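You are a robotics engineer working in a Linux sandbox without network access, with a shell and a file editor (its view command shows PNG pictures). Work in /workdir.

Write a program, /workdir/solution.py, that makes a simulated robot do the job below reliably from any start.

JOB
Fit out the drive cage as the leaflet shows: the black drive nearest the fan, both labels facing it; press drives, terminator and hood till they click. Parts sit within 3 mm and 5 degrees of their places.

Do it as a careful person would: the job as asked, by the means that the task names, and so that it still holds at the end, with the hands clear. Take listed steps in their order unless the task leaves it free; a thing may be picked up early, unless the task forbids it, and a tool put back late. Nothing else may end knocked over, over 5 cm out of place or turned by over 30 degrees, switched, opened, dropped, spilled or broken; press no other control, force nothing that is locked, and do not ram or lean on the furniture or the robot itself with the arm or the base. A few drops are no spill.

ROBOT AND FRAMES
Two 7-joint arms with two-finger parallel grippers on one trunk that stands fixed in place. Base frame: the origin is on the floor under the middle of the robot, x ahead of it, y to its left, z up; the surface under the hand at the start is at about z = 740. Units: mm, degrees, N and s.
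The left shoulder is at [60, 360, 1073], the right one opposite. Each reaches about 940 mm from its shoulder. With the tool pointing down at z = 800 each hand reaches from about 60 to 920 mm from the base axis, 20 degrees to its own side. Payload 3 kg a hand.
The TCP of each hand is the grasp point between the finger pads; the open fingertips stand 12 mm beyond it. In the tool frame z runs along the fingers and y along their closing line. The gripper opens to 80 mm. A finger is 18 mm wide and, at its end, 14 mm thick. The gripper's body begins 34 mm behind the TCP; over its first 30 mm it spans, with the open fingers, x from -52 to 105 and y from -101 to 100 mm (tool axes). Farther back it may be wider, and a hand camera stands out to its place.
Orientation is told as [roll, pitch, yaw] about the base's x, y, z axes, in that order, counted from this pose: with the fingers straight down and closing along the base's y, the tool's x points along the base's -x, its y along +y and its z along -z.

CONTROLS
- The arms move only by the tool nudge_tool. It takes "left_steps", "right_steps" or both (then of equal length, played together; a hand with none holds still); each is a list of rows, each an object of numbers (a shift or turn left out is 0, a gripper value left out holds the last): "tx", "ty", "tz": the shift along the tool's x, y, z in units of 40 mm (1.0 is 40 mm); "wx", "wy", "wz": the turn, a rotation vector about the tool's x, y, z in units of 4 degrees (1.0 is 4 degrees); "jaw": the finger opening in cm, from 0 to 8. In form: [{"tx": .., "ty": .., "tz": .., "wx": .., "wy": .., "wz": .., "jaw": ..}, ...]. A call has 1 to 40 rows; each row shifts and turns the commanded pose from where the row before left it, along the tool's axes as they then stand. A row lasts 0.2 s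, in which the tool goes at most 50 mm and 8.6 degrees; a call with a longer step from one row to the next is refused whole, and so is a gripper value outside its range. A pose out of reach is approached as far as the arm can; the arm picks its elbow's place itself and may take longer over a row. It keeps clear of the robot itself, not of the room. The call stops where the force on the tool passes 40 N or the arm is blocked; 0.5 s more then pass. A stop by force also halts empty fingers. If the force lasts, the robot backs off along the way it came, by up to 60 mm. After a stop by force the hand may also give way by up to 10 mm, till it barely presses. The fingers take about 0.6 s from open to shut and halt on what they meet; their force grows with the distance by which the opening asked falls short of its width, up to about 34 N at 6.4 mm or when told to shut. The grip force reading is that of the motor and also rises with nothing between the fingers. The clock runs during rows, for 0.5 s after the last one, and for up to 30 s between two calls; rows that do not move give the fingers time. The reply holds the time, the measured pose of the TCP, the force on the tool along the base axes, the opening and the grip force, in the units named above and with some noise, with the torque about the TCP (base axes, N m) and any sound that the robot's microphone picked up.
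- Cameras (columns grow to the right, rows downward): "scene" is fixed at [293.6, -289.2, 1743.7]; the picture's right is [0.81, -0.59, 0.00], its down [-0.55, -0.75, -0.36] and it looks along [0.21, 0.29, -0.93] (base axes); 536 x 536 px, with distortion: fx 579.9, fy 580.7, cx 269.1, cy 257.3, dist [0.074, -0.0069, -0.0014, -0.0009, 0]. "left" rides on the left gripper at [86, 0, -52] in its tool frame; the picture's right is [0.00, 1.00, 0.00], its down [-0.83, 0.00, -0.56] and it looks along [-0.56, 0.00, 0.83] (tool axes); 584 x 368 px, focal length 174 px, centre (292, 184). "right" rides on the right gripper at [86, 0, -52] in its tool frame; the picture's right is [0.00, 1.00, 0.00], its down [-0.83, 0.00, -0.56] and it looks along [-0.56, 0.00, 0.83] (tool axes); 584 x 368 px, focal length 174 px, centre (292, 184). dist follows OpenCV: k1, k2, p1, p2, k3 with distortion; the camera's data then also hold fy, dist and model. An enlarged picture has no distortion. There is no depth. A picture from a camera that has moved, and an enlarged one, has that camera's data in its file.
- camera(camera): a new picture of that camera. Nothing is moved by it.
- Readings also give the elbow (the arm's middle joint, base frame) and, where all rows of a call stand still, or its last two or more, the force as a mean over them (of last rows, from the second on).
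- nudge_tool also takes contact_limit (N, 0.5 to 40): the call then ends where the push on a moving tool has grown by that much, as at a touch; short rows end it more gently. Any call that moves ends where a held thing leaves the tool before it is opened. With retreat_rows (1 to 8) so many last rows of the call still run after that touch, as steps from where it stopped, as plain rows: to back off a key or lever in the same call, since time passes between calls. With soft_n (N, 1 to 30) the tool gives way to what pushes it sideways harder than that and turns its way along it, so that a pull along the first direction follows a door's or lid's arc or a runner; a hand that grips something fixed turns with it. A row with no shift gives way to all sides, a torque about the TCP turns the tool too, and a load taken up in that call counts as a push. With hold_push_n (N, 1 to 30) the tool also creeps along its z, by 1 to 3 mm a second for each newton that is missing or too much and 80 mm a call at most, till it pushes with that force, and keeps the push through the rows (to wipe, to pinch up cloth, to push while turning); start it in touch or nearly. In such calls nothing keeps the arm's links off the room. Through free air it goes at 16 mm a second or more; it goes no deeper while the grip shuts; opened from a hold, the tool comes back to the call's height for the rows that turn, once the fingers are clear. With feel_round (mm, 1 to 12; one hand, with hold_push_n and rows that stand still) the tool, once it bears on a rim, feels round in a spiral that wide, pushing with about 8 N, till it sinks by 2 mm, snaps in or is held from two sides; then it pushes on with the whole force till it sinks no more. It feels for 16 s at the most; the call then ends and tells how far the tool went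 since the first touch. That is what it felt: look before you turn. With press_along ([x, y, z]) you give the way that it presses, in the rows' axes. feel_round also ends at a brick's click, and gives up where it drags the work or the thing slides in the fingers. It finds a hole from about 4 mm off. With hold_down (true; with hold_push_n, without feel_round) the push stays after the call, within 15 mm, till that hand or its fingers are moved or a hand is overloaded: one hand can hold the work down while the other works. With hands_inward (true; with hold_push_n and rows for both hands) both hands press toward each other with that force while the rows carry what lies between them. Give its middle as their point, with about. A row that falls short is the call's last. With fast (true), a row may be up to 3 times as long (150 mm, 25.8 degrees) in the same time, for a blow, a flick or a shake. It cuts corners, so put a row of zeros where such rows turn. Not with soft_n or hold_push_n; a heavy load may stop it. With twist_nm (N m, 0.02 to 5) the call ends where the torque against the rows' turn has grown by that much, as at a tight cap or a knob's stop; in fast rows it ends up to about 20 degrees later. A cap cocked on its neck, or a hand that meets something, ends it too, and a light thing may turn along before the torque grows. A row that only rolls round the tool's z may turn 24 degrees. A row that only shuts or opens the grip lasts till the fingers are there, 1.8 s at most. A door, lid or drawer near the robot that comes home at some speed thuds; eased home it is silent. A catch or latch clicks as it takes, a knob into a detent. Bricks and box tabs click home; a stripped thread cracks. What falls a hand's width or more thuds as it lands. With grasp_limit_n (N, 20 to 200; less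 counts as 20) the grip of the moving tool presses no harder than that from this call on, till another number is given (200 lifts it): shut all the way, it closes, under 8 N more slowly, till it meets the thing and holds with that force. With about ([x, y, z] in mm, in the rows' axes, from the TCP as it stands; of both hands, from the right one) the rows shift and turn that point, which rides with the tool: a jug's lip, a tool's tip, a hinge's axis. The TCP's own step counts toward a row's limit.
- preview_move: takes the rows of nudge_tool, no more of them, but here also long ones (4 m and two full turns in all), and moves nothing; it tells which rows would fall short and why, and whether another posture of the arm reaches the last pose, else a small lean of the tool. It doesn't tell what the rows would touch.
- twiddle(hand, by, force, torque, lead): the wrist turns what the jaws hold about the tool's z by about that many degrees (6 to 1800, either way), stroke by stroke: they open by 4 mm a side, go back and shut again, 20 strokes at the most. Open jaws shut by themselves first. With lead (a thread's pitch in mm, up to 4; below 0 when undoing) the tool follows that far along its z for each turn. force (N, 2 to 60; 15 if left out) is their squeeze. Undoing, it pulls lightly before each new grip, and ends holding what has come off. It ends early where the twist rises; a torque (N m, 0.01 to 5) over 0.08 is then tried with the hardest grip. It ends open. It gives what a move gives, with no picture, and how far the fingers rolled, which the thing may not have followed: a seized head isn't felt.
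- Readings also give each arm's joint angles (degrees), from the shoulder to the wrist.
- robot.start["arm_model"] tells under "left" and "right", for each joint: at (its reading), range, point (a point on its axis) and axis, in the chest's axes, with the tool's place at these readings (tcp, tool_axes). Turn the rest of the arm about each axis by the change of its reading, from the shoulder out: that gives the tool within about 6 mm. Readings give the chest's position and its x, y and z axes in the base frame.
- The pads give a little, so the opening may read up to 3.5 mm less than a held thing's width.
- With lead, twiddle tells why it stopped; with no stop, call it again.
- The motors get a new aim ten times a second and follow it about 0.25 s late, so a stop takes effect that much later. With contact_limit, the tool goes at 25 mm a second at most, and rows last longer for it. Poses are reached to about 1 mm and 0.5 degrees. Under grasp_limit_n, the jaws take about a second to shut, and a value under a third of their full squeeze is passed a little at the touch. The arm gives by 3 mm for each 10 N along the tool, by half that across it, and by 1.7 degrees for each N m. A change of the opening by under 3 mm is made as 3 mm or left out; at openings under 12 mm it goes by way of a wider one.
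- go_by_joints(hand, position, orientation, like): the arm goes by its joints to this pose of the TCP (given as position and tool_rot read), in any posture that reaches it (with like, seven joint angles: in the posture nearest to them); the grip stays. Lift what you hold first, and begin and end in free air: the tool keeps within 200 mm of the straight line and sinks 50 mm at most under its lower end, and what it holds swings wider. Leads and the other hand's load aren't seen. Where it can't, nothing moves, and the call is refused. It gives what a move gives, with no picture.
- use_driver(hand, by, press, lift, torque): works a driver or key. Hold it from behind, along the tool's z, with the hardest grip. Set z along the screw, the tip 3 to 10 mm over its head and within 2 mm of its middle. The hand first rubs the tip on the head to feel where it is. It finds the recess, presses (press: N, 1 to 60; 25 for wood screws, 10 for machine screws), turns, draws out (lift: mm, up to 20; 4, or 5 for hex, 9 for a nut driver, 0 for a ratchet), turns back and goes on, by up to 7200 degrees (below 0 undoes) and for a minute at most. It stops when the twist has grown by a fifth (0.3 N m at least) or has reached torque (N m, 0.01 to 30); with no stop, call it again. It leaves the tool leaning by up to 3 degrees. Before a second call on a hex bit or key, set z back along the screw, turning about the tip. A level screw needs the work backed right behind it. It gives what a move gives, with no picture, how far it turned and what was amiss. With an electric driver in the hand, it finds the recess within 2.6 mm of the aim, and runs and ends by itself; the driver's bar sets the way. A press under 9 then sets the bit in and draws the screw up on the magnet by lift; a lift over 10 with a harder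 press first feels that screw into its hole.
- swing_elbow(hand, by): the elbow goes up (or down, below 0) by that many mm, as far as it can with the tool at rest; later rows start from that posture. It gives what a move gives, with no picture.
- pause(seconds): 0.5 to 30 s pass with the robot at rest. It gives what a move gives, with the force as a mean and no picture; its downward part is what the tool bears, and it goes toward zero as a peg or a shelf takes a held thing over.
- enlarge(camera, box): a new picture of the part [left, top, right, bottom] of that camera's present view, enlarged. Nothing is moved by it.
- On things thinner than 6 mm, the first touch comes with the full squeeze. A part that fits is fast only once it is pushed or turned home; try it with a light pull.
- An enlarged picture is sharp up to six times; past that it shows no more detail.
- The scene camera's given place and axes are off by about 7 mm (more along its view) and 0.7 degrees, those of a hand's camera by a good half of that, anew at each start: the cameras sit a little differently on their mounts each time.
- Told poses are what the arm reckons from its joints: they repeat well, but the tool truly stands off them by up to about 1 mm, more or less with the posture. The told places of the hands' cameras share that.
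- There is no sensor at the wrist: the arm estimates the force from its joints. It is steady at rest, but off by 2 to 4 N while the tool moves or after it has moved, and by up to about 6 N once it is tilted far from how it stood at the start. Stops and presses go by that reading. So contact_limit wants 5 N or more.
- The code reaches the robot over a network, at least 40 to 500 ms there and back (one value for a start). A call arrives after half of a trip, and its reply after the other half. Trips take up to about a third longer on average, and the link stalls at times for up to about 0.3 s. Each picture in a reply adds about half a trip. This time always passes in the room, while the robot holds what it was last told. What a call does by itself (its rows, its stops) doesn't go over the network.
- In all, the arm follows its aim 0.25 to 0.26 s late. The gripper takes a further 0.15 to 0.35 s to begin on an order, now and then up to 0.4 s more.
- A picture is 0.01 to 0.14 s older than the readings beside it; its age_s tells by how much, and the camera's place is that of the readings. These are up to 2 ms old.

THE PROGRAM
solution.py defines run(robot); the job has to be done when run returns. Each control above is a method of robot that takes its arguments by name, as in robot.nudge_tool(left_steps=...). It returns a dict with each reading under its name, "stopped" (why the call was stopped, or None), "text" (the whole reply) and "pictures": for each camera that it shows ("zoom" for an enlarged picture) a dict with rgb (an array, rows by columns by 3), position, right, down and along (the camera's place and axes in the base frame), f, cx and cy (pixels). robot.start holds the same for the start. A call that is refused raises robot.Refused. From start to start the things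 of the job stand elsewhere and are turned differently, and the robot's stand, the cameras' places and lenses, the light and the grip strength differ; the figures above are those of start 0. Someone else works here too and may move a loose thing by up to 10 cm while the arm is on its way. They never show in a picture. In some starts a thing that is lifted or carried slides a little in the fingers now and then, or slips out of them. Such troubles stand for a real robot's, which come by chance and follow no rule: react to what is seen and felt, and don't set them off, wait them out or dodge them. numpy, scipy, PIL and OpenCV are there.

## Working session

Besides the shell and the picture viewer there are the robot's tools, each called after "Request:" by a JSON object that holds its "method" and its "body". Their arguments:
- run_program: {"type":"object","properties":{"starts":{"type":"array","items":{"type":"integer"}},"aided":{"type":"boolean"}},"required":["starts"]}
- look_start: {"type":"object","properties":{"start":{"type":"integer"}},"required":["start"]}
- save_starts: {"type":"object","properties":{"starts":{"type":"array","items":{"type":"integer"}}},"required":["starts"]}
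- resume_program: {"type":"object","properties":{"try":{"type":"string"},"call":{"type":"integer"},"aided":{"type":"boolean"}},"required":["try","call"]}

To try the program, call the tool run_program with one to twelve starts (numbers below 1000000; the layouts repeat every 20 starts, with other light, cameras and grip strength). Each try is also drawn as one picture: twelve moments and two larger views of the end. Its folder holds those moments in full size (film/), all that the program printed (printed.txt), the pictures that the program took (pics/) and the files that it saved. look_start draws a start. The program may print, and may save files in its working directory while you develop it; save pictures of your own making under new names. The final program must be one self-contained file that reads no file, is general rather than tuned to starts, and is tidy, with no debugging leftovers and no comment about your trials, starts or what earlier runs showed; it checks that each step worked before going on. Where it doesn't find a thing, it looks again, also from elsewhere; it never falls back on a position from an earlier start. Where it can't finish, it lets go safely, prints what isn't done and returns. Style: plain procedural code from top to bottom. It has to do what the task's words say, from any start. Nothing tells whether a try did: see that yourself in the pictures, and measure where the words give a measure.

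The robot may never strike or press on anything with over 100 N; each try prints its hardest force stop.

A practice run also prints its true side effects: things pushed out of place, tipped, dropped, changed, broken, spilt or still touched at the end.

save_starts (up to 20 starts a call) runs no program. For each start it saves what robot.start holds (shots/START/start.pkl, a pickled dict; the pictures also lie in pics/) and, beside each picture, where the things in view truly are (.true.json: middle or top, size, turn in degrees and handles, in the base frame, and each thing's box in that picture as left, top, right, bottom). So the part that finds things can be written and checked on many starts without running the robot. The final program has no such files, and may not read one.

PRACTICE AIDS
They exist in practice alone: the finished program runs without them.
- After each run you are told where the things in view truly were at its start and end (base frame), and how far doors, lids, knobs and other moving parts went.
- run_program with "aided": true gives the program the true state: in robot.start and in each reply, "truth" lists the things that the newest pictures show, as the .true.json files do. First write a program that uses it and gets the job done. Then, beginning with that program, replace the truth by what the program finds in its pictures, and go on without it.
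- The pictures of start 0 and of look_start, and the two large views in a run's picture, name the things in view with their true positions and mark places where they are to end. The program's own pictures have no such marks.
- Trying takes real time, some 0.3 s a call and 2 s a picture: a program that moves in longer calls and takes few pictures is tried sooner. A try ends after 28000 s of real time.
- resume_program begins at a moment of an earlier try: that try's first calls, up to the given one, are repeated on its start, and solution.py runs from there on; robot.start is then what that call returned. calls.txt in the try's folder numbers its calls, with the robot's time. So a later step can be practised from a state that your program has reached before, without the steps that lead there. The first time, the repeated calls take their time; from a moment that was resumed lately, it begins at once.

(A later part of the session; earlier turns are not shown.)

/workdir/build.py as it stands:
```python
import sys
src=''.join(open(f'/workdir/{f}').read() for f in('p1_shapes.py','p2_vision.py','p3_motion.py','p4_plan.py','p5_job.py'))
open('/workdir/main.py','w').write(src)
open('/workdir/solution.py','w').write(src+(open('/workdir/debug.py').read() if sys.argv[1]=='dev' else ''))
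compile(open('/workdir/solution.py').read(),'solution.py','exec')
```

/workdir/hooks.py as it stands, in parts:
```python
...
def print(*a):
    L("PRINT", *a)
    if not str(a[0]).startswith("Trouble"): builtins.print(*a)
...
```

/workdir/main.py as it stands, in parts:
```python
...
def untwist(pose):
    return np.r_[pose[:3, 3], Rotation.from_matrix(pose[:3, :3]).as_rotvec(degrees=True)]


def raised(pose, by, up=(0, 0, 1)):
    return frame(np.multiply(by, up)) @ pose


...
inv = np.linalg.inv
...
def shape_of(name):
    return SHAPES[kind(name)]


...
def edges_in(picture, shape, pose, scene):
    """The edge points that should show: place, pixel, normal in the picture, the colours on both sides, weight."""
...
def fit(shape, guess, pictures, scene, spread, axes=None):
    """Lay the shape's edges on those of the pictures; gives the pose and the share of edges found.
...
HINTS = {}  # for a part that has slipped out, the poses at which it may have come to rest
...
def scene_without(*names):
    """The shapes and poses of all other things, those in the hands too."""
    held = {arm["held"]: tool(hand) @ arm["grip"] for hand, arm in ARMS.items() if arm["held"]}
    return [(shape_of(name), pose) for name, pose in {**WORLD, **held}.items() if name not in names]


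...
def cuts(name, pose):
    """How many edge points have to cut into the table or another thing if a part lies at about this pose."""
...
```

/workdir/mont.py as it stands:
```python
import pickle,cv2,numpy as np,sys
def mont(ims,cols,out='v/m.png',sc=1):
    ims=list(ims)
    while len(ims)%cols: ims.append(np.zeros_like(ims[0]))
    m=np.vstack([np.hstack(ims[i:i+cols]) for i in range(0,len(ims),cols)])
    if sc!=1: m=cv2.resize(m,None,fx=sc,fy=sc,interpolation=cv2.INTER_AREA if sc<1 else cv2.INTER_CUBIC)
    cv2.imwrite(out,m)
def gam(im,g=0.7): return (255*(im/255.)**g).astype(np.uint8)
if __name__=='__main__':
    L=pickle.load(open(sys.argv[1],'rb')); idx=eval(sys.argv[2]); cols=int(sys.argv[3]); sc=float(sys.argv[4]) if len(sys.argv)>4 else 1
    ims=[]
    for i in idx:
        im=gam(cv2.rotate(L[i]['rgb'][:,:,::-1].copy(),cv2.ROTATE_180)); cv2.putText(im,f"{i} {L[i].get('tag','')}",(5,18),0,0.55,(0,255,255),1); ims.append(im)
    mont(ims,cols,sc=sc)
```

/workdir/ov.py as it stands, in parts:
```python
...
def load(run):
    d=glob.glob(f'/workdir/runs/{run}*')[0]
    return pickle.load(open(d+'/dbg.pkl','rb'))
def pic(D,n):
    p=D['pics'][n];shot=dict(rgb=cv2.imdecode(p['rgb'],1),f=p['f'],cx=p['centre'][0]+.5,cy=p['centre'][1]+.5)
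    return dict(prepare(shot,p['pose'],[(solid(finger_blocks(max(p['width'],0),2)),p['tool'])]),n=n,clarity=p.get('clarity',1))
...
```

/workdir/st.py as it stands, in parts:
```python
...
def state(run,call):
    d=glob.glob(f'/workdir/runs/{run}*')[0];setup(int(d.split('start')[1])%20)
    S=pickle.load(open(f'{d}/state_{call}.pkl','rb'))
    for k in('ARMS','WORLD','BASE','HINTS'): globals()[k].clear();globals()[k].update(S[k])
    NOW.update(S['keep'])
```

```bash
cd /workdir && cat f.sh lg.py st.py ed.py ov.py sp.py
```

```text
f () 
{ 
    awk -F'[][ ]+' -v a=$2 -v b=$3 '$2>=a && $2<=b' runs/$1/log.txt | grep -v "fit#.*\(ranked\|base_st\)\|ranked\|inspect" | sed 's/array//g; s/  */ /g' | cut -c1-${4:-300}
}
"""lg.py run: compact digest of logs"""
import sys,glob,re
for d in sorted(glob.glob(f'/workdir/runs/{sys.argv[1]}*')):
    L=open(d+'/log.txt').read().splitlines();print('##',d.split('/')[-1],L[-1][:60])
    out=[];cur=''
    for l in L:
        m=re.match(r'\[\s*(\d+)\s+(\d+)\]\s+(.*)',l)
        if not m:
            if 'Error' in l: out.append(l)
            continue
        n,t,x=m.groups()
        if '=====' in x: out.append(cur);cur=f"[{n}] {x.split('= ')[-1]}:"
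        elif x.startswith('fit#'):
            k=re.match(r'fit#(\d+) (\S+) (.*) pic\d+ f=\d+ share=(\S+)',x)
            if float(k[4])<float(sys.argv[2] if len(sys.argv)>2 else .53): cur+=f" #{k[1]}:{k[2][:4]}:{k[3]}={k[4]}"
        elif x.startswith('pick ->'): cur+=' '+x[10].upper()
        elif x.startswith('sink'): cur+=' sink'+x[7:]
        elif x.startswith('bear'): cur+='p'
        elif x.startswith('press'): cur+=' z'+re.findall(r'-?\d+\.\d*',x)[2]
        elif x.startswith('seated'): cur+=' ok' if 'True' in x else ' NOTSEEN'
        elif x.startswith('next_leg -> no way'): cur+=' NOWAY'
        elif x.startswith('drag ->'): cur+=' dragged'
        elif x.startswith('GIVEUP'): cur+=' GIVEUP'
        elif x.startswith('next_leg'):
            k=re.match(r"next_leg -> \('', '(.)\w+', 'cost', (\S+), 'w', (\d+), 'skew', array\((.*?)\), 'lean', (.*?\]), 'to', (.*?),",x)
            if k[6]!="'cage'" or float(k[2])>6: cur+=f" {{c{k[2]} w{k[3]} sk{re.sub(r'[.][0-9]*| ','',k[4])} {k[5].replace(' ','')} {k[6]}}}"
        elif x.startswith('seek ->'): cur+=' found:'+re.sub(r' +',' ',x[8:])
        elif x.startswith('DROP at'): cur+=' DROP'
        elif x.startswith(('seek','discover','put_back')) and '->' not in x: cur+=f' <{x}@{n}>'
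        elif x.startswith('calibrate ->'): cur+=' cal'+x[x.rindex('array(')+6:-2].replace(' ','')
        elif x.startswith(('TROUBLE in install','TROUBLE in survey','REFUSED')): cur+=f' !{n}[{x[18:110]}]'
        elif '!!' in x: cur+=f" !!{n}[{x[x.index('!!')+2:][:110]}]"
        if "'heard'" in x: cur+=' *'+x[x.index("'heard'")+10:].split("'")[0]
    print('\n'.join(out+[cur]))
from tp4 import *
import glob,re
np.set_printoptions(precision=1,suppress=True,linewidth=200)
def state(run,call):
    d=glob.glob(f'/workdir/runs/{run}*')[0];setup(int(d.split('start')[1])%20)
    S=pickle.load(open(f'{d}/state_{call}.pkl','rb'))
    for k in('ARMS','WORLD','BASE','HINTS'): globals()[k].clear();globals()[k].update(S[k])
    NOW.update(S['keep'])
def sub(f,a,b):
    s=open(f).read(); assert s.count(a)==1,(f,s.count(a),a[:70]); open(f,'w').write(s.replace(a,b))
def setdef(f,name,text):
    import re
    s=open(f).read(); m=re.search(r'^def '+name+r'\(.*?(?=\n\n\n|\n\n[^\s]|\Z)',s,re.S|re.M); assert m,name
    open(f,'w').write(s[:m.start()]+text.strip('\n')+s[m.end():]+('\n' if m.end()==len(s) else ''))
"""ov.py run fit-indices cols [scale]: overlay of logged fits"""
import pickle,sys,glob
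from main import *
from mont import mont,gam
def load(run):
    d=glob.glob(f'/workdir/runs/{run}*')[0]
    return pickle.load(open(d+'/dbg.pkl','rb'))
def pic(D,n):
    p=D['pics'][n];shot=dict(rgb=cv2.imdecode(p['rgb'],1),f=p['f'],cx=p['centre'][0]+.5,cy=p['centre'][1]+.5)
    return dict(prepare(shot,p['pose'],[(solid(finger_blocks(max(p['width'],0),2)),p['tool'])]),n=n,clarity=p.get('clarity',1))
def scene(F): return [(SHAPES[n],p) for n,p in F['scene']]
def draw(pic,items,sc=1.5,text=''):
    im=cv2.resize(gam(pic['rgb'][:,:,::-1].copy()),None,fx=sc,fy=sc,interpolation=cv2.INTER_CUBIC)
    for shape,pose,scn in items:
        pts,px,n,step,w=edges_in(pic,shape,pose,scn)
        if not len(px): continue
        pl,st=matches(pic,px,n,step,5);ok=(st*np.exp(-.5*(pl/1.2)**2)).max(1)
        for p,o,ww in zip(px,ok,w):
            q=((p+.5)*sc-.5)
            cv2.circle(im,(int(q[0]*16),int(q[1]*16)),int(5+12*ww),(0,255,0) if o>.4 else (255,0,255),-1,cv2.LINE_AA,4)
    im=cv2.rotate(im,cv2.ROTATE_180);cv2.putText(im,text,(5,18),0,0.55,(0,255,255),1);return im
if __name__=='__main__':
    D=load(sys.argv[1]);ims=[];sc=float(sys.argv[4]) if len(sys.argv)>4 else 1.5
    for g in eval(sys.argv[2]):
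        if isinstance(g,str): ims.append(draw(pic(D,int(g)),[],sc,'pic'+g));continue
        Fs=[D['fits'][i] for i in np.atleast_1d(g)]
        for n in Fs[0]['pics']:
            ims.append(draw(pic(D,n),[(SHAPES[F['name']],F['pose'],scene(F)) for F in Fs if F['name']!='set'],sc,f"{g} pic{n} "+' '.join(f"{F['name']} {F['share']:.2f}" for F in Fs)))
    mont(ims,int(sys.argv[3]))
"""sp.py run call_from call_to cols scale: pictures taken between two calls (by log order)"""
from ov import *
import re
D=load(sys.argv[1]);a,b=int(sys.argv[2]),int(sys.argv[3])
d=glob.glob(f'/workdir/runs/{sys.argv[1]}*')[0]
C=[l.split() for l in open(d+'/calls.txt')];C=[int(c[0]) for c in C if c[-1] in('camera','enlarge')]
N=[i+1 for i,c in enumerate(C) if a<c<=b];print(N)
ims=[draw(pic(D,n),[],float(sys.argv[5]),f'pic{n} call{C[n-1]}') for n in N]
mont(ims,int(sys.argv[4]))
```

```bash
cd /workdir && for d in runs/0*; do if [ -f $d/log.txt ] && ! grep -q "DROPS" $d/log.txt; then grep -H "slipped" $d/log.txt | grep -v "TROUBLE in" | head -3; fi; done; . ./f.sh; f 028_start85 170 260 220
```

```text
runs/027_start42/log.txt:[ 59   953] PRINT Trouble: the rail 4 slipped out of the fingers.
runs/027_start42/log.txt:[138  1210] PRINT Trouble: the rail 4 slipped out of the fingers.
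runs/028_start82/log.txt:[313   626] PRINT Trouble: the terminator slipped out of the fingers.
runs/028_start84/log.txt:[317   614] PRINT Trouble: the terminator slipped out of the fingers.
runs/028_start84/log.txt:[387   766] PRINT Trouble: the hood slipped out of the fingers.
runs/028_start85/log.txt:[188   347] PRINT Trouble: the silver drive slipped out of the fingers.
runs/028_start87/log.txt:[323   609] PRINT Trouble: the terminator slipped out of the fingers.
[171 310] fit#83 check_part silver drive pic52 f=395 share=0.72 d= [ 0.67 0.55 0.05 -0.01 0.01 0.08]
[171 310] fit#84 check_part silver drive pic52 f=395 share=0.90 d= [ 0.68 0.06 1.53 -0.01 0.08 0.08]
[175 316] way_up -> [0. 0. 1.]
[178 323] pick -> ('right', 'w', 25.9, 'F', [-1.2, -0.9, -6.9], ([ -0.03, 0. , 141.56, 0. , 5.09, 180. ]), 'sag', -1, [2, 43, -3, 73, -3, 63, -93])
[180 327] fit#85 measure silver drive pic53 f=264 share=0.81 d= [-1.27 -0.48 -0.19 -0.08 0.02 0.13]
[180 327] fit#86 measure silver drive pic53 f=264 share=0.81 d= [-1.28 -0.48 -0.2 -0.08 0.02 0.13]
[180 327] fit#87 measure silver drive pic53 f=264 share=0.81 d= [-1.3 -0.48 -0.22 -0.09 0.02 0.13]
[180 327] measure -> err [ 0.13 -0.48 1.04] tilt 0/0 at [ 745. -84. 1004.] zrow [-0. -0. 1.]
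[184 332] fit#89 measure silver drive pic54 f=265 share=0.72 d= [-1.02 -0.81 -0.46 -0.11 -0.01 0.13]
[184 332] fit#90 measure silver drive pic54 f=265 share=0.72 d= [-1.04 -0.81 -0.48 -0.11 -0. 0.13]
[184 332] fit#91 measure silver drive pic54 f=265 share=0.72 d= [-1.06 -0.81 -0.5 -0.12 -0. 0.13]
[184 332] measure -> err [-0.05 -1.48 0.68] tilt 0/0 at [747. -84. 982.] zrow [-0. -0. 1.]
[184 332] align -> (([ -0.12, 0.28, 151.63, 0.09, 0.04, -0.04]), 'sag', 1, [14, 35, 13, 72, -11, 70, -140])
[185 340] nudge right 40 7 F [-0.5, -1.1, -3.5] w 25.7 z 913.3 TOUCH 
[186 342] nudge right 10 8 F [-0.7, -0.9, -2.8] w 25.7 z 913.2 TOUCH 
[187 343] nudge right 10 11 F [-0.6, -0.6, -2.6] w 25.7 z 913.2 TOUCH 
[187 343] sink -> 11.1
[188 347] nudge right 40 14 F [-0.2, -1.0, -1.0] w 0.0 z 948.3 !!stopped in row 14 (right hand): the held thing left the tool; the commanded pose is now the measured one 
[188 347] TROUBLE in insert the silver drive slipped out of the fingers
[188 347] TROUBLE in install the silver drive slipped out of the fingers
[188 347] PRINT Trouble: the silver drive slipped out of the fingers.
[188 347] install =========== silver drive
[188 347] seek silver drive
[202 395] seek -> err [ 0.64 -0.47 0.3 ] tilt 0/0 at [748. -83. 831.] zrow [0. 0. 1.]
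[202 395] next_leg -> ('', 'right', 'cost', 0.6, 'w', 26, 'skew', ([0., 0., 0.]), 'lean', [5, 5], 'to', 'cage', ([ 0., 25., 20., 0., 0., 0.]), 'tool on part', ([ 0. , 0. , 141.74, 0. , -5. , 0. ]))
[206 412] fit#93 check_part silver drive pic61 f=365 share=0.68 d= [-0.54 -0.94 0.1 -0.01 -0.07 0.11]
[206 412] fit#94 check_part silver drive pic61 f=365 share=0.79 d= [-2.09 -1.44 1.34 -0.52 0.4 0.13]
[210 418] way_up -> [0. 0.01 1. ]
[213 425] pick -> ('right', 'w', 25.9, 'F', [0.2, -0.8, -7.4], ([ 0.38, 0. , 141.67, 0. , -4.81, 0. ]), 'sag', 0, [18, 39, 6, 80, -8, 58, 39])
[215 427] fit#95 measure silver drive pic62 f=244 share=0.79 d= [-0.61 1.25 -1.4 -0.35 0.06 0.23]
[215 427] fit#96 measure silver drive pic62 f=244 share=0.79 d= [-0.62 1.25 -1.41 -0.36 0.06 0.23]
[215 427] fit#97 measure silver drive pic62 f=244 share=0.79 d= [-0.62 1.25 -1.41 -0.36 0.06 0.23]
[215 427] measure -> err [-0.5 -1.08 0.83] tilt 0/0 at [ 748. -86. 1003.] zrow [0. 0. 1.]
[218 431] fit#99 measure silver drive pic63 f=246 share=0.73 d= [-0.67 1.2 -0.94 -0.45 0.13 0.23]
[218 431] fit#100 measure silver drive pic63 f=246 share=0.73 d= [-0.67 1.2 -0.95 -0.46 0.13 0.24]
[218 431] fit#101 measure silver drive pic63 f=246 share=0.73 d= [-0.67 1.2 -0.95 -0.46 0.13 0.24]
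[218 431] measure -> err [-0.25 -1.46 0.59] tilt 0/0 at [747. -84. 982.] zrow [0. 0. 1.]
[218 431] align -> (([ 0.3 , 0.17, 151.47, 0.29, -0.08, 0.24]), 'sag', 1, [18, 35, 6, 72, -7, 70, 37])
[219 440] nudge right 40 7 F [-0.8, -0.9, -1.6] w 25.9 z 904.6 TOUCH 
[219 440] sink -> 1.9
[220 442] bear -> (([ 1.8, 0.3, -5.4]), 9, ([-0.51, 0.11, 1.94, 0.35, -0.17, 0.03]))
[221 443] bear -> (([-0.8, -0.2, -7.1]), 14, ([-0.37, 0.2 , 1.84, 0.25, 0.03, 0.03]))
[222 445] bear -> (([-0.9, -0.9, -5.2]), 18, ([ 0.29, 0.69, 1.84, 0.35, -0.17, 0.03]))
[223 446] bear -> (([-1.8, -1.3, -5.9]), 22, ([ 0.54, 0.94, 1.74, 0.35, -0.17, 0.03]))
[224 448] nudge right 5 F [-4.7, 0.2, 18.6] w 25.9 z 903.1 {'heard': 'snap'}
[224 448] bear -> (([-3.7, 0. , -6.1]), 25, ([ 0.73, 1.63, 0.45, 0.55, -0.47, 0.05]))
[225 450] bear -> (([-0.8, 0.4, 1.9]), 14, ([ 0.73, 1.63, 0.45, 0.55, -0.47, 0.05]))
[226 451] bear -> (([1.7, 1.6, 9.3]), 0, ([ 0.73, 1.63, 0.45, 0.55, -0.47, 0.05]))
[227 453] bear -> (([3.4, 2.5, 6.6]), -2, ([ 0.73, 1.63, 0.45, 0.55, -0.47, 0.05]))
[227 453] press -> (([ 0.86, 1.05, 0.38, 0.49, -0.38, 0.15]), [2.4, 2.7, 4.3])
[227 453] insert -> [ 0.86 1.05 0.38 0.49 -0.38 0.15]
[231 458] fit#104 seated silver drive pic64 f=319 share=0.76 d= [-0.16 -0.05 1.34 -0. -0.36 0.1 ]
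[231 458] fit#105 seated silver drive pic64 f=319 share=0.76 d= [ 0.01 -0.05 1.3 -0.01 -0.45 0.09]
[231 458] seated -> True
[231 458] install =========== black drive
[231 458] next_leg -> ('', 'right', 'cost', 0.0, 'w', 26, 'skew', ([0., 0., 0.]), 'lean', [0, 0], 'to', 'cage', ([ 0., -25., 20., 0., 0., 0.]), 'tool on part', ([ 0., 0., 141., 0., -0., 180.]))
[235 463] fit#107 check_part black drive pic66 f=380 share=0.64 d= [0.46 0.73 0.04 0.02 0.02 0.04]
[235 463] fit#108 check_part black drive pic66 f=380 share=0.62 d= [0.3 0.82 0.76 0.29 0.18 0.05]
[237 468] way_up -> [ 0. -0. 1.]
[240 475] pick -> ('right', 'w', 25.9, 'F', [-0.6, -0.8, -6.1], ([ -0.78, 0. , 141.06, 0. , -0.07, 180. ]), 'sag', 1, [-9, 32, 9, 93, -6, 56, -93])
[242 479] fit#109 measure black drive pic67 f=253 share=0.63 d= [-0.86 -0.15 0.95 -0.09 0.35 0.32]
[242 479] fit#110 measure black drive pic67 f=253 share=0.62 d= [-0.82 -0.14 1. -0.1 0.35 0.32]
[242 479] fit#111 measure black drive pic67 f=253 share=0.62 d= [-0.84 -0.15 0.99 -0.08 0.36 0.32]
[242 479] measure -> err [-0.54 -0.93 0.68] tilt 1/0 at [ 734. -133. 1007.] zrow [-0.01 -0. 1. ]
[245 483] fit#113 measure black drive pic68 f=256 share=0.55 d= [-1.01 -0.77 0.94 -0.05 0.31 0.13]
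[245 483] fit#114 measure black drive pic68 f=256 share=0.55 d= [-0.94 -0.76 1. -0.01 0.31 0.13]
[245 483] fit#115 measure black drive pic68 f=256 share=0.55 d= [-0.99 -0.77 0.97 -0.05 0.32 0.13]
[245 483] measure -> err [-0.94 -0.62 0.58] tilt 0/0 at [ 736. -134. 982.] zrow [-0. -0.01 1. ]
[248 486] align -> (([ 0.02, -0.35, 151.92, -0.27, 0.04, -0.37]), 'sag', 5, [1, 34, 25, 76, -14, 73, -141])
[249 495] nudge right 40 7 F [-0.6, 0.2, -3.2] w 25.9 z 901.6 TOUCH 
[249 495] sink -> 1.4
[250 497] bear -> (([-2.5, 0.8, -4.8]), 8, ([ 0.03, -0.36, 0.78, -0.35, 0.11, -0.39]))
[251 498] bear -> (([-1.6, -0.5, -6.7]), 13, ([ 0.14, -0.04, 0.78, -0.35, -0.09, -0.39]))
[252 500] bear -> (([-2. , -0.2, -6. ]), 17, ([ 0.16, 0.11, 0.68, -0.25, -0.09, -0.29]))
[253 501] bear -> (([-2.8, -1.2, -5.3]), 21, ([ 0.35, 0.41, 0.48, -0.35, -0.09, -0.29]))
[254 503] bear -> (([-3.2, -1.3, -5.2]), 24, ([ 0.55, 0.46, 0.38, -0.35, -0.09, -0.29]))
[255 505] nudge right 5 F [-6.1, -3.7, 23.4] w 25.9 z 900.4 {'heard': 'snap'}
[255 505] bear -> (([-6.7, -2.4, -3.3]), 27, ([ 0.64, -0.08, -0.22, -0.05, -0.39, -0.29]))
[256 506] bear -> (([-2. , -2. , 5.1]), 13, ([ 0.64, -0.08, -0.32, -0.05, -0.39, -0.29]))
[257 508] bear -> (([4.8, 1.6, 7.8]), -1, ([ 0.64, -0.08, -0.32, -0.05, -0.39, -0.29]))
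[258 509] bear -> (([1. , 1. , 7.3]), -3, ([ 0.64, -0.08, -0.32, -0.05, -0.39, -0.29]))
[258 509] press -> (([ 0.61, 0.11, 0.12, 0.03, -0.36, -0.26]), [1.6, -0.3, 4.0])
[258 509] insert -> [ 0.61 0.11 0.12 0.03 -0.36 -0.26]
```

```bash
cd /workdir && . ./f.sh; awk -F'[][ ]+' '$2>=66 && $2<=130' runs/029_start99/log.txt | sed 's/array//g; s/  */ /g' | cut -c1-330
```

```text
[ 68 126] way_up -> [ 0. -0. 1.]
[ 71 133] pick -> ('left', 'w', 3.3, 'F', [-0.6, -0.7, -0.9], ([ -2. , -0.31, 141.79, 0. , -10.01, 90. ]), 'sag', 0, [11, 21, -3, 114, 3, 35, -7])
[ 71 133] DROP at row 18 of 18
[ 73 140] TROUBLE in insert the rail 1 slipped out of the fingers
[ 73 140] TROUBLE in install the rail 1 slipped out of the fingers
[ 73 140] PRINT Trouble: the rail 1 slipped out of the fingers.
[ 73 140] install =========== rail 1
[ 73 140] seek rail 1
[ 75 143] ranked -> (11, [(0.31, 'err [7.33 0.1 5.77] tilt 8/0 at [691. -68. '), (0.24, 'err [ 6.03 0.63 -13.53] tilt 5/0 at [690.'), (0.19, 'err [-33.72 65.51 -11.23] tilt 3/0 at [650.'), (0.17, 'err [ -1.29 75.58 -13.34] tilt 8/0 at [683.')])
[ 82 157] ranked -> (20, [(0.29, 'err [-5.78 -5.35 -0.45] tilt 6/0 at [678. -7'), (0.13, 'err [-10.59 14.79 -9.98] tilt 1/0 at [673.'), (0.11, 'err [-10.86 15.68 -9.33] tilt 0/0 at [673.'), (0.11, 'err [-65.38 -64.53 -76.58] tilt 84/0 at [ 61')])
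[ 94 190] ranked -> (17, [(0.29, 'err [0.99 0.05 1.06] tilt 1/0 at [685. -68. '), (0.27, 'err [ 0.95 -0.98 1.08] tilt 1/0 at [685. -6'), (0.24, 'err [ 2.4 -2.36 1.18] tilt 3/0 at [686. -7'), (0.18, 'err [ -9.81 -18.35 0.03] tilt 160/0 at [67')])
[ 94 190] TROUBLE in seek the rail 1 was not found
[ 94 190] TROUBLE in install the rail 1 was not found
[ 94 190] PRINT Trouble: the rail 1 was not found.
[ 94 190] install =========== rail 2
[ 94 190] next_leg -> ('', 'left', 'cost', 0.1, 'w', 4, 'skew', ([0., 0., 0.]), 'lean', [0, 0], 'to', 'cage', ([ 51.1, 25. , 20. , 0. , 0. , 180. ]), 'tool on part', ([ -2., 0., 141., 0., -0., 90.]))
[ 98 211] fit#29 base_stands rail holder pic35 f=334 share=0.72 d= [-0.49 0.09 0.25 0.01 0.03 0.06]
[ 99 211] fit#30 check_part rail pic36 f=564 share=0.68 d= [ 0.91 0.13 0.01 0. 0. -0.51]
[ 99 211] fit#31 check_part rail pic36 f=564 share=0.67 d= [-0.55 0.53 1.3 0.16 0.49 -0.4 ]
[101 216] way_up -> [ 0. -0. 1.]
[104 224] pick -> ('left', 'w', 3.3, 'F', [0.5, -0.4, -1.3], ([ -2. , -0.36, 140.29, 0. , -0.3 , 90. ]), 'sag', 1, [2, 24, 12, 106, -7, 50, 5])
[106 228] fit#32 measure rail pic37 f=291 share=0.63 d= [-0.05 -0.09 0.21 -0.46 -0.08 -0.04]
[106 228] fit#33 measure rail pic37 f=291 share=0.63 d= [ 0.11 -0.11 0.38 -0.46 -0.04 -0. ]
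[106 228] fit#34 measure rail pic37 f=291 share=0.64 d= [ 0.12 -0.11 0.38 -0.45 -0.03 0. ]
[106 228] fit#35 base_stands cage pic37 f=291 share=0.67 d= [-0.13 0.2 0.19 0.02 -0. -0.01]
[106 228] measure -> err [ 0.81 -0.27 -0.6 ] tilt 1/1 at [636. -80. 998.] zrow [-0.01 0. 1. ]
[112 236] fit#36 measure rail pic38 f=294 share=0.63 d= [ 0.07 0.21 0.52 -0.61 0.02 -0.1 ]
[112 236] fit#37 measure rail pic38 f=294 share=0.63 d= [ 0.29 0.19 0.68 -0.61 0.08 -0.05]
[112 236] fit#38 measure rail pic38 f=294 share=0.63 d= [ 0.36 0.19 0.73 -0.62 0.1 -0.02]
[112 236] fit#39 base_stands cage pic38 f=294 share=0.68 d= [-0.15 -0.27 0.47 0. -0.03 0.02]
[112 236] measure -> err [0.16 0.21 0.32] tilt 0/0 at [636. -81. 964.] zrow [-0.01 0. 1. ]
[112 236] align -> (([ -0.2 , 0.01, 130.83, 0.11, 0.28, 0.32]), 'sag', 2, [27, 35, 15, 76, -9, 70, 56])
[113 246] nudge left 40 7 F [-0.7, 2.0, 0.9] w 3.3 z 900.0 TOUCH 
[113 246] sink -> -0.3
[113 246] insert -> [-0.35 0.95 -0.27 0.01 0.28 0.22]
[117 250] fit#40 base_stands cage pic39 f=388 share=0.73 d= [ 0.11 0.23 0.46 0. -0.01 -0.06]
[117 250] fit#41 seated rail pic39 f=388 share=0.59 d= [-0.49 -0.11 0.5 0.07 -0.03 -0.1 ]
[117 250] fit#42 seated rail pic39 f=388 share=0.59 d= [-0.53 -0.28 0.94 0.25 0. 0.15]
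[117 250] seated -> True
[117 250] install =========== rail 3
[117 250] next_leg -> ('', 'right', 'cost', 3.8, 'w', 4, 'skew', ([ 0., -0., 0.]), 'lean', [25, 25], 'to', 'cage', ([-51.1, 25. , 20. , 0. , 0. , 0. ]), 'tool on part', ([ -2. , 0. , 143.68, 0. , -25. , -90. ]))
[122 266] fit#43 base_stands rail holder pic40 f=174 share=0.62 d= [-1.25 0.07 -0.02 -0.06 0. 0.16]
[123 266] fit#44 check_part rail pic41 f=396 share=0.76 d= [ 0.73 -0.11 0. 0.01 0. 0.28]
[123 266] fit#45 check_part rail pic41 f=396 share=0.71 d= [-0.07 0.09 0.32 0.15 0.48 0.28]
[127 273] way_up -> [0. 0. 1.]
[130 280] pick -> ('right', 'w', 3.3, 'F', [-0.3, 0.3, -1.1], ([ -2. , 0.16, 143.8 , 0. , -24.81, -90. ]), 'sag', 2, [39, 50, 8, 68, -33, 53, 75])
```

```bash
cd /workdir && python3 build.py dev && cat tp4.py | head -30; cat > rk.py <<'EOF'
from st import *
import ov,sys
def pics(run,a,b):
    D=ov.load(run);d=glob.glob(f'/workdir/runs/{run}*')[0]
    C=[l.split() for l in open(d+'/calls.txt')];C=[int(c[0]) for c in C if c[-1] in('camera','enlarge')]
    return [ov.pic(D,i+1) for i,c in enumerate(C) if a<c<=b]
def parts(name,guess,P,doubt=2.5):
    shape,scene=shape_of(name),scene_without(name)
    spread = np.repeat((1, 150 / np.linalg.norm(shape["high"] - shape["low"])), 3) * doubt
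    pose,share=fit(shape,guess,P,scene,spread)
    shown=[edges_in(p,shape,pose,scene)[4].sum() for p in P]
    return pose,dict(share=round(share,2),shown=np.round(shown,1),n=len(shape['points']),cuts=cuts(name,pose),below=cuts(name,raised(pose,-12)),d=untwist(inv(guess)@pose))
if __name__=='__main__':
    np.set_printoptions(precision=2)
    state('029_start99',73);P=pics('029_start99',73,94);print(len(P))
    for k in (1,3,6): print(parts('rail 1',HINTS['rail 1'][1],P[:k])[1])
    state('029_start98',196);n=[k for k in HINTS][-1];P=pics('029_start98',196,240);print(len(P),n)
    for k in (1,3,6): print(parts(n,HINTS[n][1],P[:k])[1])
EOF
OMP_NUM_THREADS=1 python3 rk.py; . ./f.sh;  awk -F'[][ ]+' '$2>=194 && $2<=260' runs/029_start98/log.txt | sed 's/array//g; s/  */ /g' | cut -c1-330 | head -40
```

```text
from main import *
from truth import truth
import pickle,time
class R: pass
def setup(s):
    r=R();r.start=pickle.load(open(f'/workdir/shots/{s}/start.pkl','rb'));wake(r)
    T={}
    for t in truth(s): T[t['name']]=t
    P=lambda t,z:frame((*t['centre'][:2],z),(0,0,t['yaw']))
    WORLD['cage']=P(T['drive cage'],TABLE)@frame((-25,32,0))
    WORLD['drive holder']=P(T['drive holder'],TABLE)
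    WORLD['rail holder']=P(T['rail holder'],TABLE) if 'rail holder' in T else {3:frame((670,290,740),(0,0,-90)),8:frame((601,198,740),(0,0,-99)),12:frame((677,189,740),(0,0,-92))}[s]
    for h,st in STOCK.items():
        for n,p in st.items(): WORLD[n]=WORLD[h]@p;BASE[n]=h
    WORLD['hood']=P(T['cage hood'],749.5)
    if 'fan cassette' in T: WORLD['fan']=P(T['fan cassette'],749.6)
    NOW['wall']=WORLD['drive holder'][1,3]-340;NOW["back"]=max((WORLD["drive holder"][0,3]+WORLD["rail holder"][0,3])/2+200,outline("cage",WORLD["cage"])[:,0].max()+40)
def seats_for():
    rails=[f'rail {i}' for i in(1,2,3,4)]
    costs=np.array([[cost_of(n,WORLD[n],WORLD['cage']@s) for s in RAIL_SEATS] for n in rails])
    return {rails[i]:RAIL_SEATS[j] for i,j in zip(*linear_sum_assignment((costs+1)**2))}|SEATS
if __name__=='__main__':
  import sys
  for s in eval(sys.argv[1]):
    setup(s);out=f'{s:2d} ';t0=time.time()
    for n,seat in seats_for().items():
        g=WORLD['cage']@seat
        if n=='hood': g=min((g,g@frame(angles=(0,0,180))),key=lambda g:cost_of(n,WORLD[n],g))
        w=next(plans(n,WORLD[n],[g]),None)
        if w is None:
6
{'share': np.float64(0.39), 'shown': array([37.1]), 'n': 362, 'cuts': np.int64(42), 'below': np.int64(40), 'd': array([ 0.87,  6.62,  1.96,  2.89, -0.57,  1.34])}
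{'share': np.float64(0.39), 'shown': array([32.6, 25.6, 51.7]), 'n': 362, 'cuts': np.int64(31), 'below': np.int64(67), 'd': array([ 6.44, -7.01, -0.25, -2.53, -2.28, -1.2 ])}
{'share': np.float64(0.48), 'shown': array([32.4, 28.6, 32.9, 29.3, 57.9, 55.9]), 'n': 362, 'cuts': np.int64(68), 'below': np.int64(72), 'd': array([ 2.19,  0.89,  1.06,  0.72, -0.77, -1.03])}
11 rail 1
{'share': np.float64(0.6), 'shown': array([58.6]), 'n': 362, 'cuts': np.int64(0), 'below': np.int64(41), 'd': array([-1.03, -0.09, -1.33,  0.08, -0.14, -0.12])}
{'share': np.float64(0.51), 'shown': array([61.3, 32.8, 44.8]), 'n': 362, 'cuts': np.int64(50), 'below': np.int64(70), 'd': array([-0.22, -0.05,  0.23,  0.12, -0.  ,  0.27])}
{'share': np.float64(0.48), 'shown': array([57.1, 33. , 44.1, 79.3, 47.1, 56.6]), 'n': 362, 'cuts': np.int64(51), 'below': np.int64(76), 'd': array([-0.14, -0.53,  0.24, -0.08,  0.05, -0.1 ])}
[196 386] fit#80 base_stands cage pic53 f=375 share=0.68 d= [ 0.35 0.06 -0.24 -0.1 0. 0.04]
[196 386] fit#81 seated rail pic53 f=375 share=0.60 d= [-0.45 0.3 0.17 -0.06 0.02 0.26]
[196 386] fit#82 seated rail pic53 f=375 share=0.58 d= [-0.67 0.67 0.64 -0.04 0.19 0.24]
[196 386] seated -> True
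[196 386] install =========== rail 1
[196 386] seek rail 1
[200 396] ranked -> (11, [(0.44, 'err [ 1.95 -0.58 -13.95] tilt 6/0 at [681.'), (0.42, 'err [ 1.97 -1.62 -2.86] tilt 0/0 at [681. -6'), (0.22, 'err [-34.37 39.32 -14.98] tilt 2/0 at [551.'), (0.21, 'err [196.48 -73.9 -13.76] tilt 6/0 at [ 875')])
[208 411] ranked -> (24, [(0.35, 'err [ 3.89 -2.28 3.2 ] tilt 0/0 at [683. -6'), (0.34, 'err [ 0.48 -0.74 0.25] tilt 0/0 at [679. -6'), (0.25, 'err [-2.43 -0.71 -1.06] tilt 3/0 at [677. -6'), (0.15, 'err [ 145.25 -129.89 -80.14] tilt 88/0 at [')])
[219 440] ranked -> (3, [(0.32, 'err [-0.04 -1.74 0.12] tilt 1/0 at [679. -6'), (0.13, 'err [1.73 0.02 0.67] tilt 4/0 at [681. -62. '), (0.02, 'err [ 1.85 -3.34 5.57] tilt 2/0 at [681. -6')])
[219 440] ranked -> (4, [(0.31, 'err [ 0.45 -0.43 0.23] tilt 0/0 at [679. -6'), (0.19, 'err [0.82 0.58 0.17] tilt 180/0 at [680. -61'), (0.13, 'err [1.68 0.06 0.75] tilt 4/0 at [681. -62. '), (0.02, 'err [-1.58 -2.19 -3.02] tilt 179/0 at [677. ')])
[219 440] inspect -> False
[230 467] ranked -> (18, [(0.37, 'err [ 0.49 -0.65 -0.06] tilt 0/0 at [679. -6'), (0.27, 'err [-1.54 2.34 -0.16] tilt 3/0 at [677. -6'), (0.25, 'err [-1.56 3.09 0.37] tilt 3/0 at [677. -5'), (0.16, 'err [ -0.66 1.18 -11.74] tilt 4/0 at [678.')])
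[230 467] TROUBLE in seek the rail 1 was not found
[230 467] TROUBLE in install the rail 1 was not found
[230 467] PRINT Trouble: the rail 1 was not found.
[230 467] install =========== rail 1
[230 467] seek rail 1
[234 486] ranked -> (11, [(0.47, 'err [ 0.27 1.45 -14.31] tilt 9/0 at [679.'), (0.35, 'err [ 2.24 -2.18 -3.86] tilt 0/0 at [681. -6'), (0.22, 'err [-36.16 40.71 -14.93] tilt 0/0 at [549.'), (0.2, 'err [-39.58 42.02 -14.12] tilt 5/0 at [545.')])
[242 501] ranked -> (24, [(0.33, 'err [ 0.41 -0.54 0.55] tilt 0/0 at [679. -6'), (0.32, 'err [ 0.7 -0.67 -0.22] tilt 0/0 at [680. -6'), (0.31, 'err [-1.6 0.87 -1.24] tilt 3/0 at [677. -6'), (0.18, 'err [-0.11 -1.02 4.92] tilt 3/0 at [679. -6')])
[253 532] ranked -> (3, [(0.25, 'err [ 0.37 -0.46 -0.07] tilt 0/0 at [679. -6'), (0.14, 'err [1.24 0.54 2.41] tilt 3/0 at [680. -61. '), (-0.04, 'err [-2.41 1.76 50.28] tilt 177/0 at [677. ')])
[253 532] ranked -> (4, [(0.25, 'err [ 0.37 -0.46 -0.07] tilt 0/0 at [679. -6'), (0.14, 'err [1.22 0.55 2.35] tilt 3/0 at [680. -61. '), (0.14, 'err [ 0.3 0.3 -0.15] tilt 179/0 at [679. '), (0.02, 'err [-0.27 -0.33 2.4 ] tilt 178/0 at [679. ')])
[253 532] inspect -> False
```

```bash
cd /workdir && . ./f.sh; grep -l "install =========== hood" runs/029*/log.txt; for s in 80 87 92 93 94 95 96 97 98 99; do echo "## $s"; n=$(grep -m1 "install =========== hood" runs/029_start$s/log.txt | awk -F'[][ ]+' '{print $2}'); [ -n "$n" ] && f 029_start$s $n 9999 230 | grep "seek ->\|next_leg\|PRINT\|drag ->" | head -12; done
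```

```text
runs/029_start80/log.txt
runs/029_start87/log.txt
runs/029_start92/log.txt
runs/029_start93/log.txt
runs/029_start94/log.txt
runs/029_start96/log.txt
runs/029_start97/log.txt
runs/029_start98/log.txt
## 80
[1060 3142] next_leg -> ('', 'right', 'cost', 0.0, 'w', 12, 'skew', ([0., 0., 0.]), 'lean', [0, 0], 'to', 'cage', ([ 0. , 0. , 136.8, 0. , 0. , 180. ]), 'tool on part', ([ 0., 0., 49., 0., -0., 180.]))
[1079 3190] PRINT Trouble: the hood slipped out of the fingers.
[1091 3231] seek -> err [ 0.6 -0.76 0.62] tilt 180/180 at [ 530. -280. 778.] zrow [-0. -0. -1.]
[1091 3231] next_leg -> no way
[1097 3280] drag -> err [ -9.65 -19.24 0.62] tilt 180/157 at [ 509. -302. 778.] zrow [-0. -0. -1.]
[1106 3300] seek -> err [ 0.72 -0.83 0.55] tilt 158/157 at [ 520. -284. 778.] zrow [-0. -0.38 -0.92]
[1106 3300] next_leg -> ('', 'right', 'cost', 12.3, 'w', 3, 'skew', ([ 0., -0., 0.]), 'lean', [18, 50], 'to', None, ([480.13, 428.45, 793.4 , -90. , 0. , -75.77]), 'tool on part', ([ 60.5 , 1.06, 5.69, 180. , 40.05, 90. ]))
[1159 3484] seek -> err [-1.43 0.1 0.07] tilt 157/157 at [579. 447. 767.] zrow [ 0. 0.38 -0.92]
[1159 3484] next_leg -> ('', 'left', 'cost', 11.3, 'w', 3, 'skew', ([ 0., -0., 0.]), 'lean', [40, 56], 'to', None, ([601.59, 478.87, 802. , 102.64, 90. , 0. ]), 'tool on part', ([ 8.94, 51.9 , 4.96, 180. , 33.71, 0. ]))
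[1193 3604] seek -> err [-0.86 0.52 -0. ] tilt 158/157 at [639. 410. 767.] zrow [-0. 0.38 -0.93]
[1193 3604] next_leg -> ('', 'left', 'cost', 11.3, 'w', 3, 'skew', ([ 9.65, -0. , 0. ]), 'lean', [38, 58], 'to', None, ([589.6 , 424.98, 802. , 73.85, 90. , 0. ]), 'tool on part', ([ -8.56, 51.9 , 10.69, 180. , -32.06, 180. ]))
[1237 3748] seek -> err [-1.6 0.6 -0.29] tilt 161/161 at [633. 329. 773.] zrow [-0.17 -0.28 -0.95]
## 87
[545 1126] next_leg -> ('', 'right', 'cost', 0.3, 'w', 12, 'skew', ([ 0., 0., -0.]), 'lean', [2, 5], 'to', 'cage', ([ 0. , 0. , 136.8, 0. , 0. , 0. ]), 'tool on part', ([ 0. , 0. , 49.74, 0. , -5. , 180. ]))
[561 1161] PRINT Trouble: the hood slipped out of the fingers.
[581 1212] seek -> err [ 0.27 1.16 -0.09] tilt 151/153 at [ 546. -175. 781.] zrow [-0.01 0.48 -0.88]
[581 1212] next_leg -> ('', 'left', 'cost', 12.3, 'w', 3, 'skew', ([-15.36, 0. , 0. ]), 'lean', [47, 51], 'to', None, ([641.59, 548.49, 802. , 110.23, -90. , 0. ]), 'tool on part', ([ 6.9 , 51.9 , 2.99, 180. , -38.6 , 0. ]))
[623 1355] seek -> err [-0.31 0.07 -0.05] tilt 180/180 at [672. 454. 767.] zrow [ 0. -0. -1.]
[623 1355] next_leg -> ('', 'left', 'cost', 10.8, 'w', 3, 'skew', ([ 0., -0., 0.]), 'lean', [40, 50], 'to', None, ([546.06, 423.93, 802. , -95.04, 90. , 0. ]), 'tool on part', ([ 5. , -51.9 , 5.85, 180. , 39.97, 0. ]))
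[663 1478] seek -> err [-0.01 0.16 -0.56] tilt 180/180 at [539. 526. 766.] zrow [-0. 0. -1.]
[663 1478] next_leg -> ('', 'left', 'cost', 10.5, 'w', 3, 'skew', ([0., 0., 0.]), 'lean', [40, 50], 'to', None, ([536.01, 516.24, 802. , 83.39, -90. , 0. ]), 'tool on part', ([ -4.74, -51.9 , 5.22, 180. , 39.65, 180. ]))
[703 1590] seek -> err [ 0.14 0.57 -0.18] tilt 180/180 at [526. 405. 767.] zrow [-0. -0. -1.]
[703 1590] next_leg -> ('', 'left', 'cost', 10.7, 'w', 3, 'skew', ([0., 0., 0.]), 'lean', [37, 53], 'to', None, ([609.18, 541.53, 802. , 72.54, 90. , 0. ]), 'tool on part', ([ -3.53, -51.9 , 4.15, 180. , -37.28, 180. ]))
[743 1700] seek -> err [-0.01 -0.06 -0.36] tilt 180/180 at [636. 445. 767.] zrow [ 0. 0.01 -1. ]
[743 1700] next_leg -> ('', 'left', 'cost', 10.8, 'w', 3, 'skew', ([ 0., -0., 0.]), 'lean', [32, 58], 'to', None, ([505.05, 496.1 , 802. , -74.32, -90. , 0. ]), 'tool on part', ([ 9.16, 51.9 , 11.93, 180. , 31.74, 180. ]))
## 92
[809 2287] next_leg -> ('', 'right', 'cost', 0.0, 'w', 12, 'skew', ([0., 0., 0.]), 'lean', [0, 0], 'to', 'cage', ([ 0. , 0. , 136.8, 0. , 0. , 0. ]), 'tool on part', ([ 0., 0., 49., 0., -0., 0.]))
[828 2334] PRINT Trouble: the hood slipped out of the fingers.
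[845 2383] PRINT Trouble: the hood was not found.
[862 2444] PRINT Trouble: the hood was not found.
[878 2501] PRINT Trouble: the hood was not found.
[895 2560] PRINT Trouble: the hood was not found.
[911 2619] PRINT Trouble: the hood was not found.
[912 2635] PRINT The cage is fitted out.
[912 2635] PRINT real s 3302 pics 224 clicks 3
## 93
[792 1866] PRINT Trouble: the terminator was not found.
[792 1866] next_leg -> ('', 'right', 'cost', 0.3, 'w', 12, 'skew', ([0., 0., 0.]), 'lean', [7, 0], 'to', 'cage', ([ 0. , 0. , 136.8, 0. , 0. , 180. ]), 'tool on part', ([ 0., 0., 49., 0., -0., 180.]))
[810 1916] PRINT Trouble: the hood slipped out of the fingers.
[834 1971] PRINT Trouble: the hood was not found.
[867 2073] PRINT Trouble: the hood was not found.
[891 2132] PRINT Trouble: the hood was not found.
[915 2198] PRINT Trouble: the hood was not found.
[939 2262] PRINT Trouble: the hood was not found.
[941 2283] PRINT The cage is fitted out.
[941 2283] PRINT real s 2709 pics 239 clicks 2
## 94
[696 1542] next_leg -> ('', 'right', 'cost', 0.7, 'w', 12, 'skew', ([-0., -0., 0.]), 'lean', [7, 5], 'to', 'cage', ([ 0. , 0. , 136.8, 0. , 0. , 0. ]), 'tool on part', ([ 0. , 0. , 49.74, 0. , 5. , 180. ]))
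[713 1577] PRINT Trouble: the hood slipped out of the fingers.
[725 1607] seek -> err [ 0.73 -1.11 -0.74] tilt 5/5 at [ 592. -107. 907.] zrow [-0. 0.08 1. ]
[725 1607] next_leg -> ('', 'left', 'cost', 0.2, 'w', 12, 'skew', ([0., 0., 0.]), 'lean', [5, 0], 'to', 'cage', ([ 0. , 0. , 136.8, 0. , 0. , 0. ]), 'tool on part', ([ 0., 0., 49., 0., -0., 0.]))
[760 1682] PRINT The cage is fitted out.
[760 1682] PRINT real s 1873 pics 166 clicks 4
## 95
## 96
[847 1954] next_leg -> ('', 'right', 'cost', 0.0, 'w', 12, 'skew', ([0., 0., 0.]), 'lean', [0, 0], 'to', 'cage', ([ 0. , 0. , 136.8, 0. , 0. , 180. ]), 'tool on part', ([ 0., 0., 49., 0., -0., 180.]))
[863 1990] PRINT Trouble: the hood slipped out of the fingers.
[873 2010] seek -> err [ 0.2 -0.31 0.11] tilt 0/0 at [ 457. -282. 777.] zrow [ 0. -0.01 1. ]
[873 2010] next_leg -> ('', 'right', 'cost', 0.0, 'w', 12, 'skew', ([0., 0., 0.]), 'lean', [0, 0], 'to', 'cage', ([ 0. , 0. , 136.8, 0. , 0. , 180. ]), 'tool on part', ([ 0., 0., 49., 0., -0., 180.]))
[910 2077] PRINT The cage is fitted out.
[910 2077] PRINT real s 2232 pics 191 clicks 4
## 97
[956 2322] PRINT Trouble: the terminator was not found.
[956 2322] next_leg -> ('', 'right', 'cost', 0.4, 'w', 12, 'skew', ([ 0., 0., -0.]), 'lean', [5, 5], 'to', 'cage', ([ 0. , 0. , 136.8, 0. , 0. , 0. ]), 'tool on part', ([ 0. , 0. , 49.74, 0. , -5. , 180. ]))
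[973 2372] PRINT Trouble: the hood slipped out of the fingers.
[985 2405] seek -> err [-1.15 0.09 -0.37] tilt 0/0 at [575. -53. 905.] zrow [-0. -0. 1.]
[985 2405] next_leg -> ('', 'left', 'cost', 0.0, 'w', 12, 'skew', ([0., 0., 0.]), 'lean', [0, 0], 'to', 'cage', ([ 0. , 0. , 136.8, 0. , 0. , 180. ]), 'tool on part', ([ 0., 0., 49., 0., -0., 180.]))
[1018 2475] PRINT The cage is fitted out.
[1018 2475] PRINT real s 2620 pics 249 clicks 3
## 98
[806 1907] next_leg -> ('', 'right', 'cost', 1.4, 'w', 57, 'skew', ([-0., -0., -0.]), 'lean', [1, 10], 'to', 'cage', ([ 0. , 0. , 136.8, 0. , 0. , 180. ]), 'tool on part', ([ 0. , 0. , 50.38, 0. , -10. , 90. ]))
[825 1952] PRINT Trouble: the hood slipped out of the fingers.
[847 2027] seek -> err [-0.04 -1.29 -0.24] tilt 145/145 at [ 562. -193. 777.] zrow [-0. 0.58 -0.82]
[847 2027] next_leg -> ('', 'right', 'cost', 9.2, 'w', 3, 'skew', ([0., 0., 0.]), 'lean', [0, 54], 'to', None, ([ 629.33, -479.6 , 793.4 , 90. , 0. , 3.25]), 'tool on part', ([-60.5 , -7.3 , 7.08, 180. , 35.6 , -90. ]))
[900 2200] PRINT Trouble: the hood was not found.
[912 2243] seek -> err [ 0.05 -1.04 0.16] tilt 158/157 at [ 633. -586. 767.] zrow [ 0. -0.38 -0.93]
[912 2243] next_leg -> no way
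[918 2274] drag -> err [-9.97 27.46 0.16] tilt 158/157 at [ 623. -558. 767.] zrow [ 0. -0.38 -0.93]
[932 2315] seek -> err [ 0.23 -0.64 0.16] tilt 158/157 at [ 633. -586. 767.] zrow [-0. 0.38 -0.93]
[932 2315] next_leg -> ('', 'right', 'cost', 10.2, 'w', 3, 'skew', ([ -0. , 0. , -11.36]), 'lean', [22, 46], 'to', None, ([ 639.27, -480.74, 793.4 , 90. , 0. , -22.02]), 'tool on part', ([-60.5 , 4.16, 2.62, 180. , 44.47, -90. ]))
[976 2454] seek -> err [-0.23 -0.74 0.42] tilt 157/157 at [ 598. -578. 767.] zrow [ 0. -0.39 -0.92]
[976 2454] next_leg -> ('', 'right', 'cost', 17.4, 'w', 3, 'skew', ([18.75, -0. , 24.79]), 'lean', [37, 60], 'to', None, ([ 550.21, -510.1 , 802. , -176.46, 90. , 0. ]), 'tool on part', ([-12.12, -51.9 , 9.66, 180. , 29.93, 0. ]))
## 99
```

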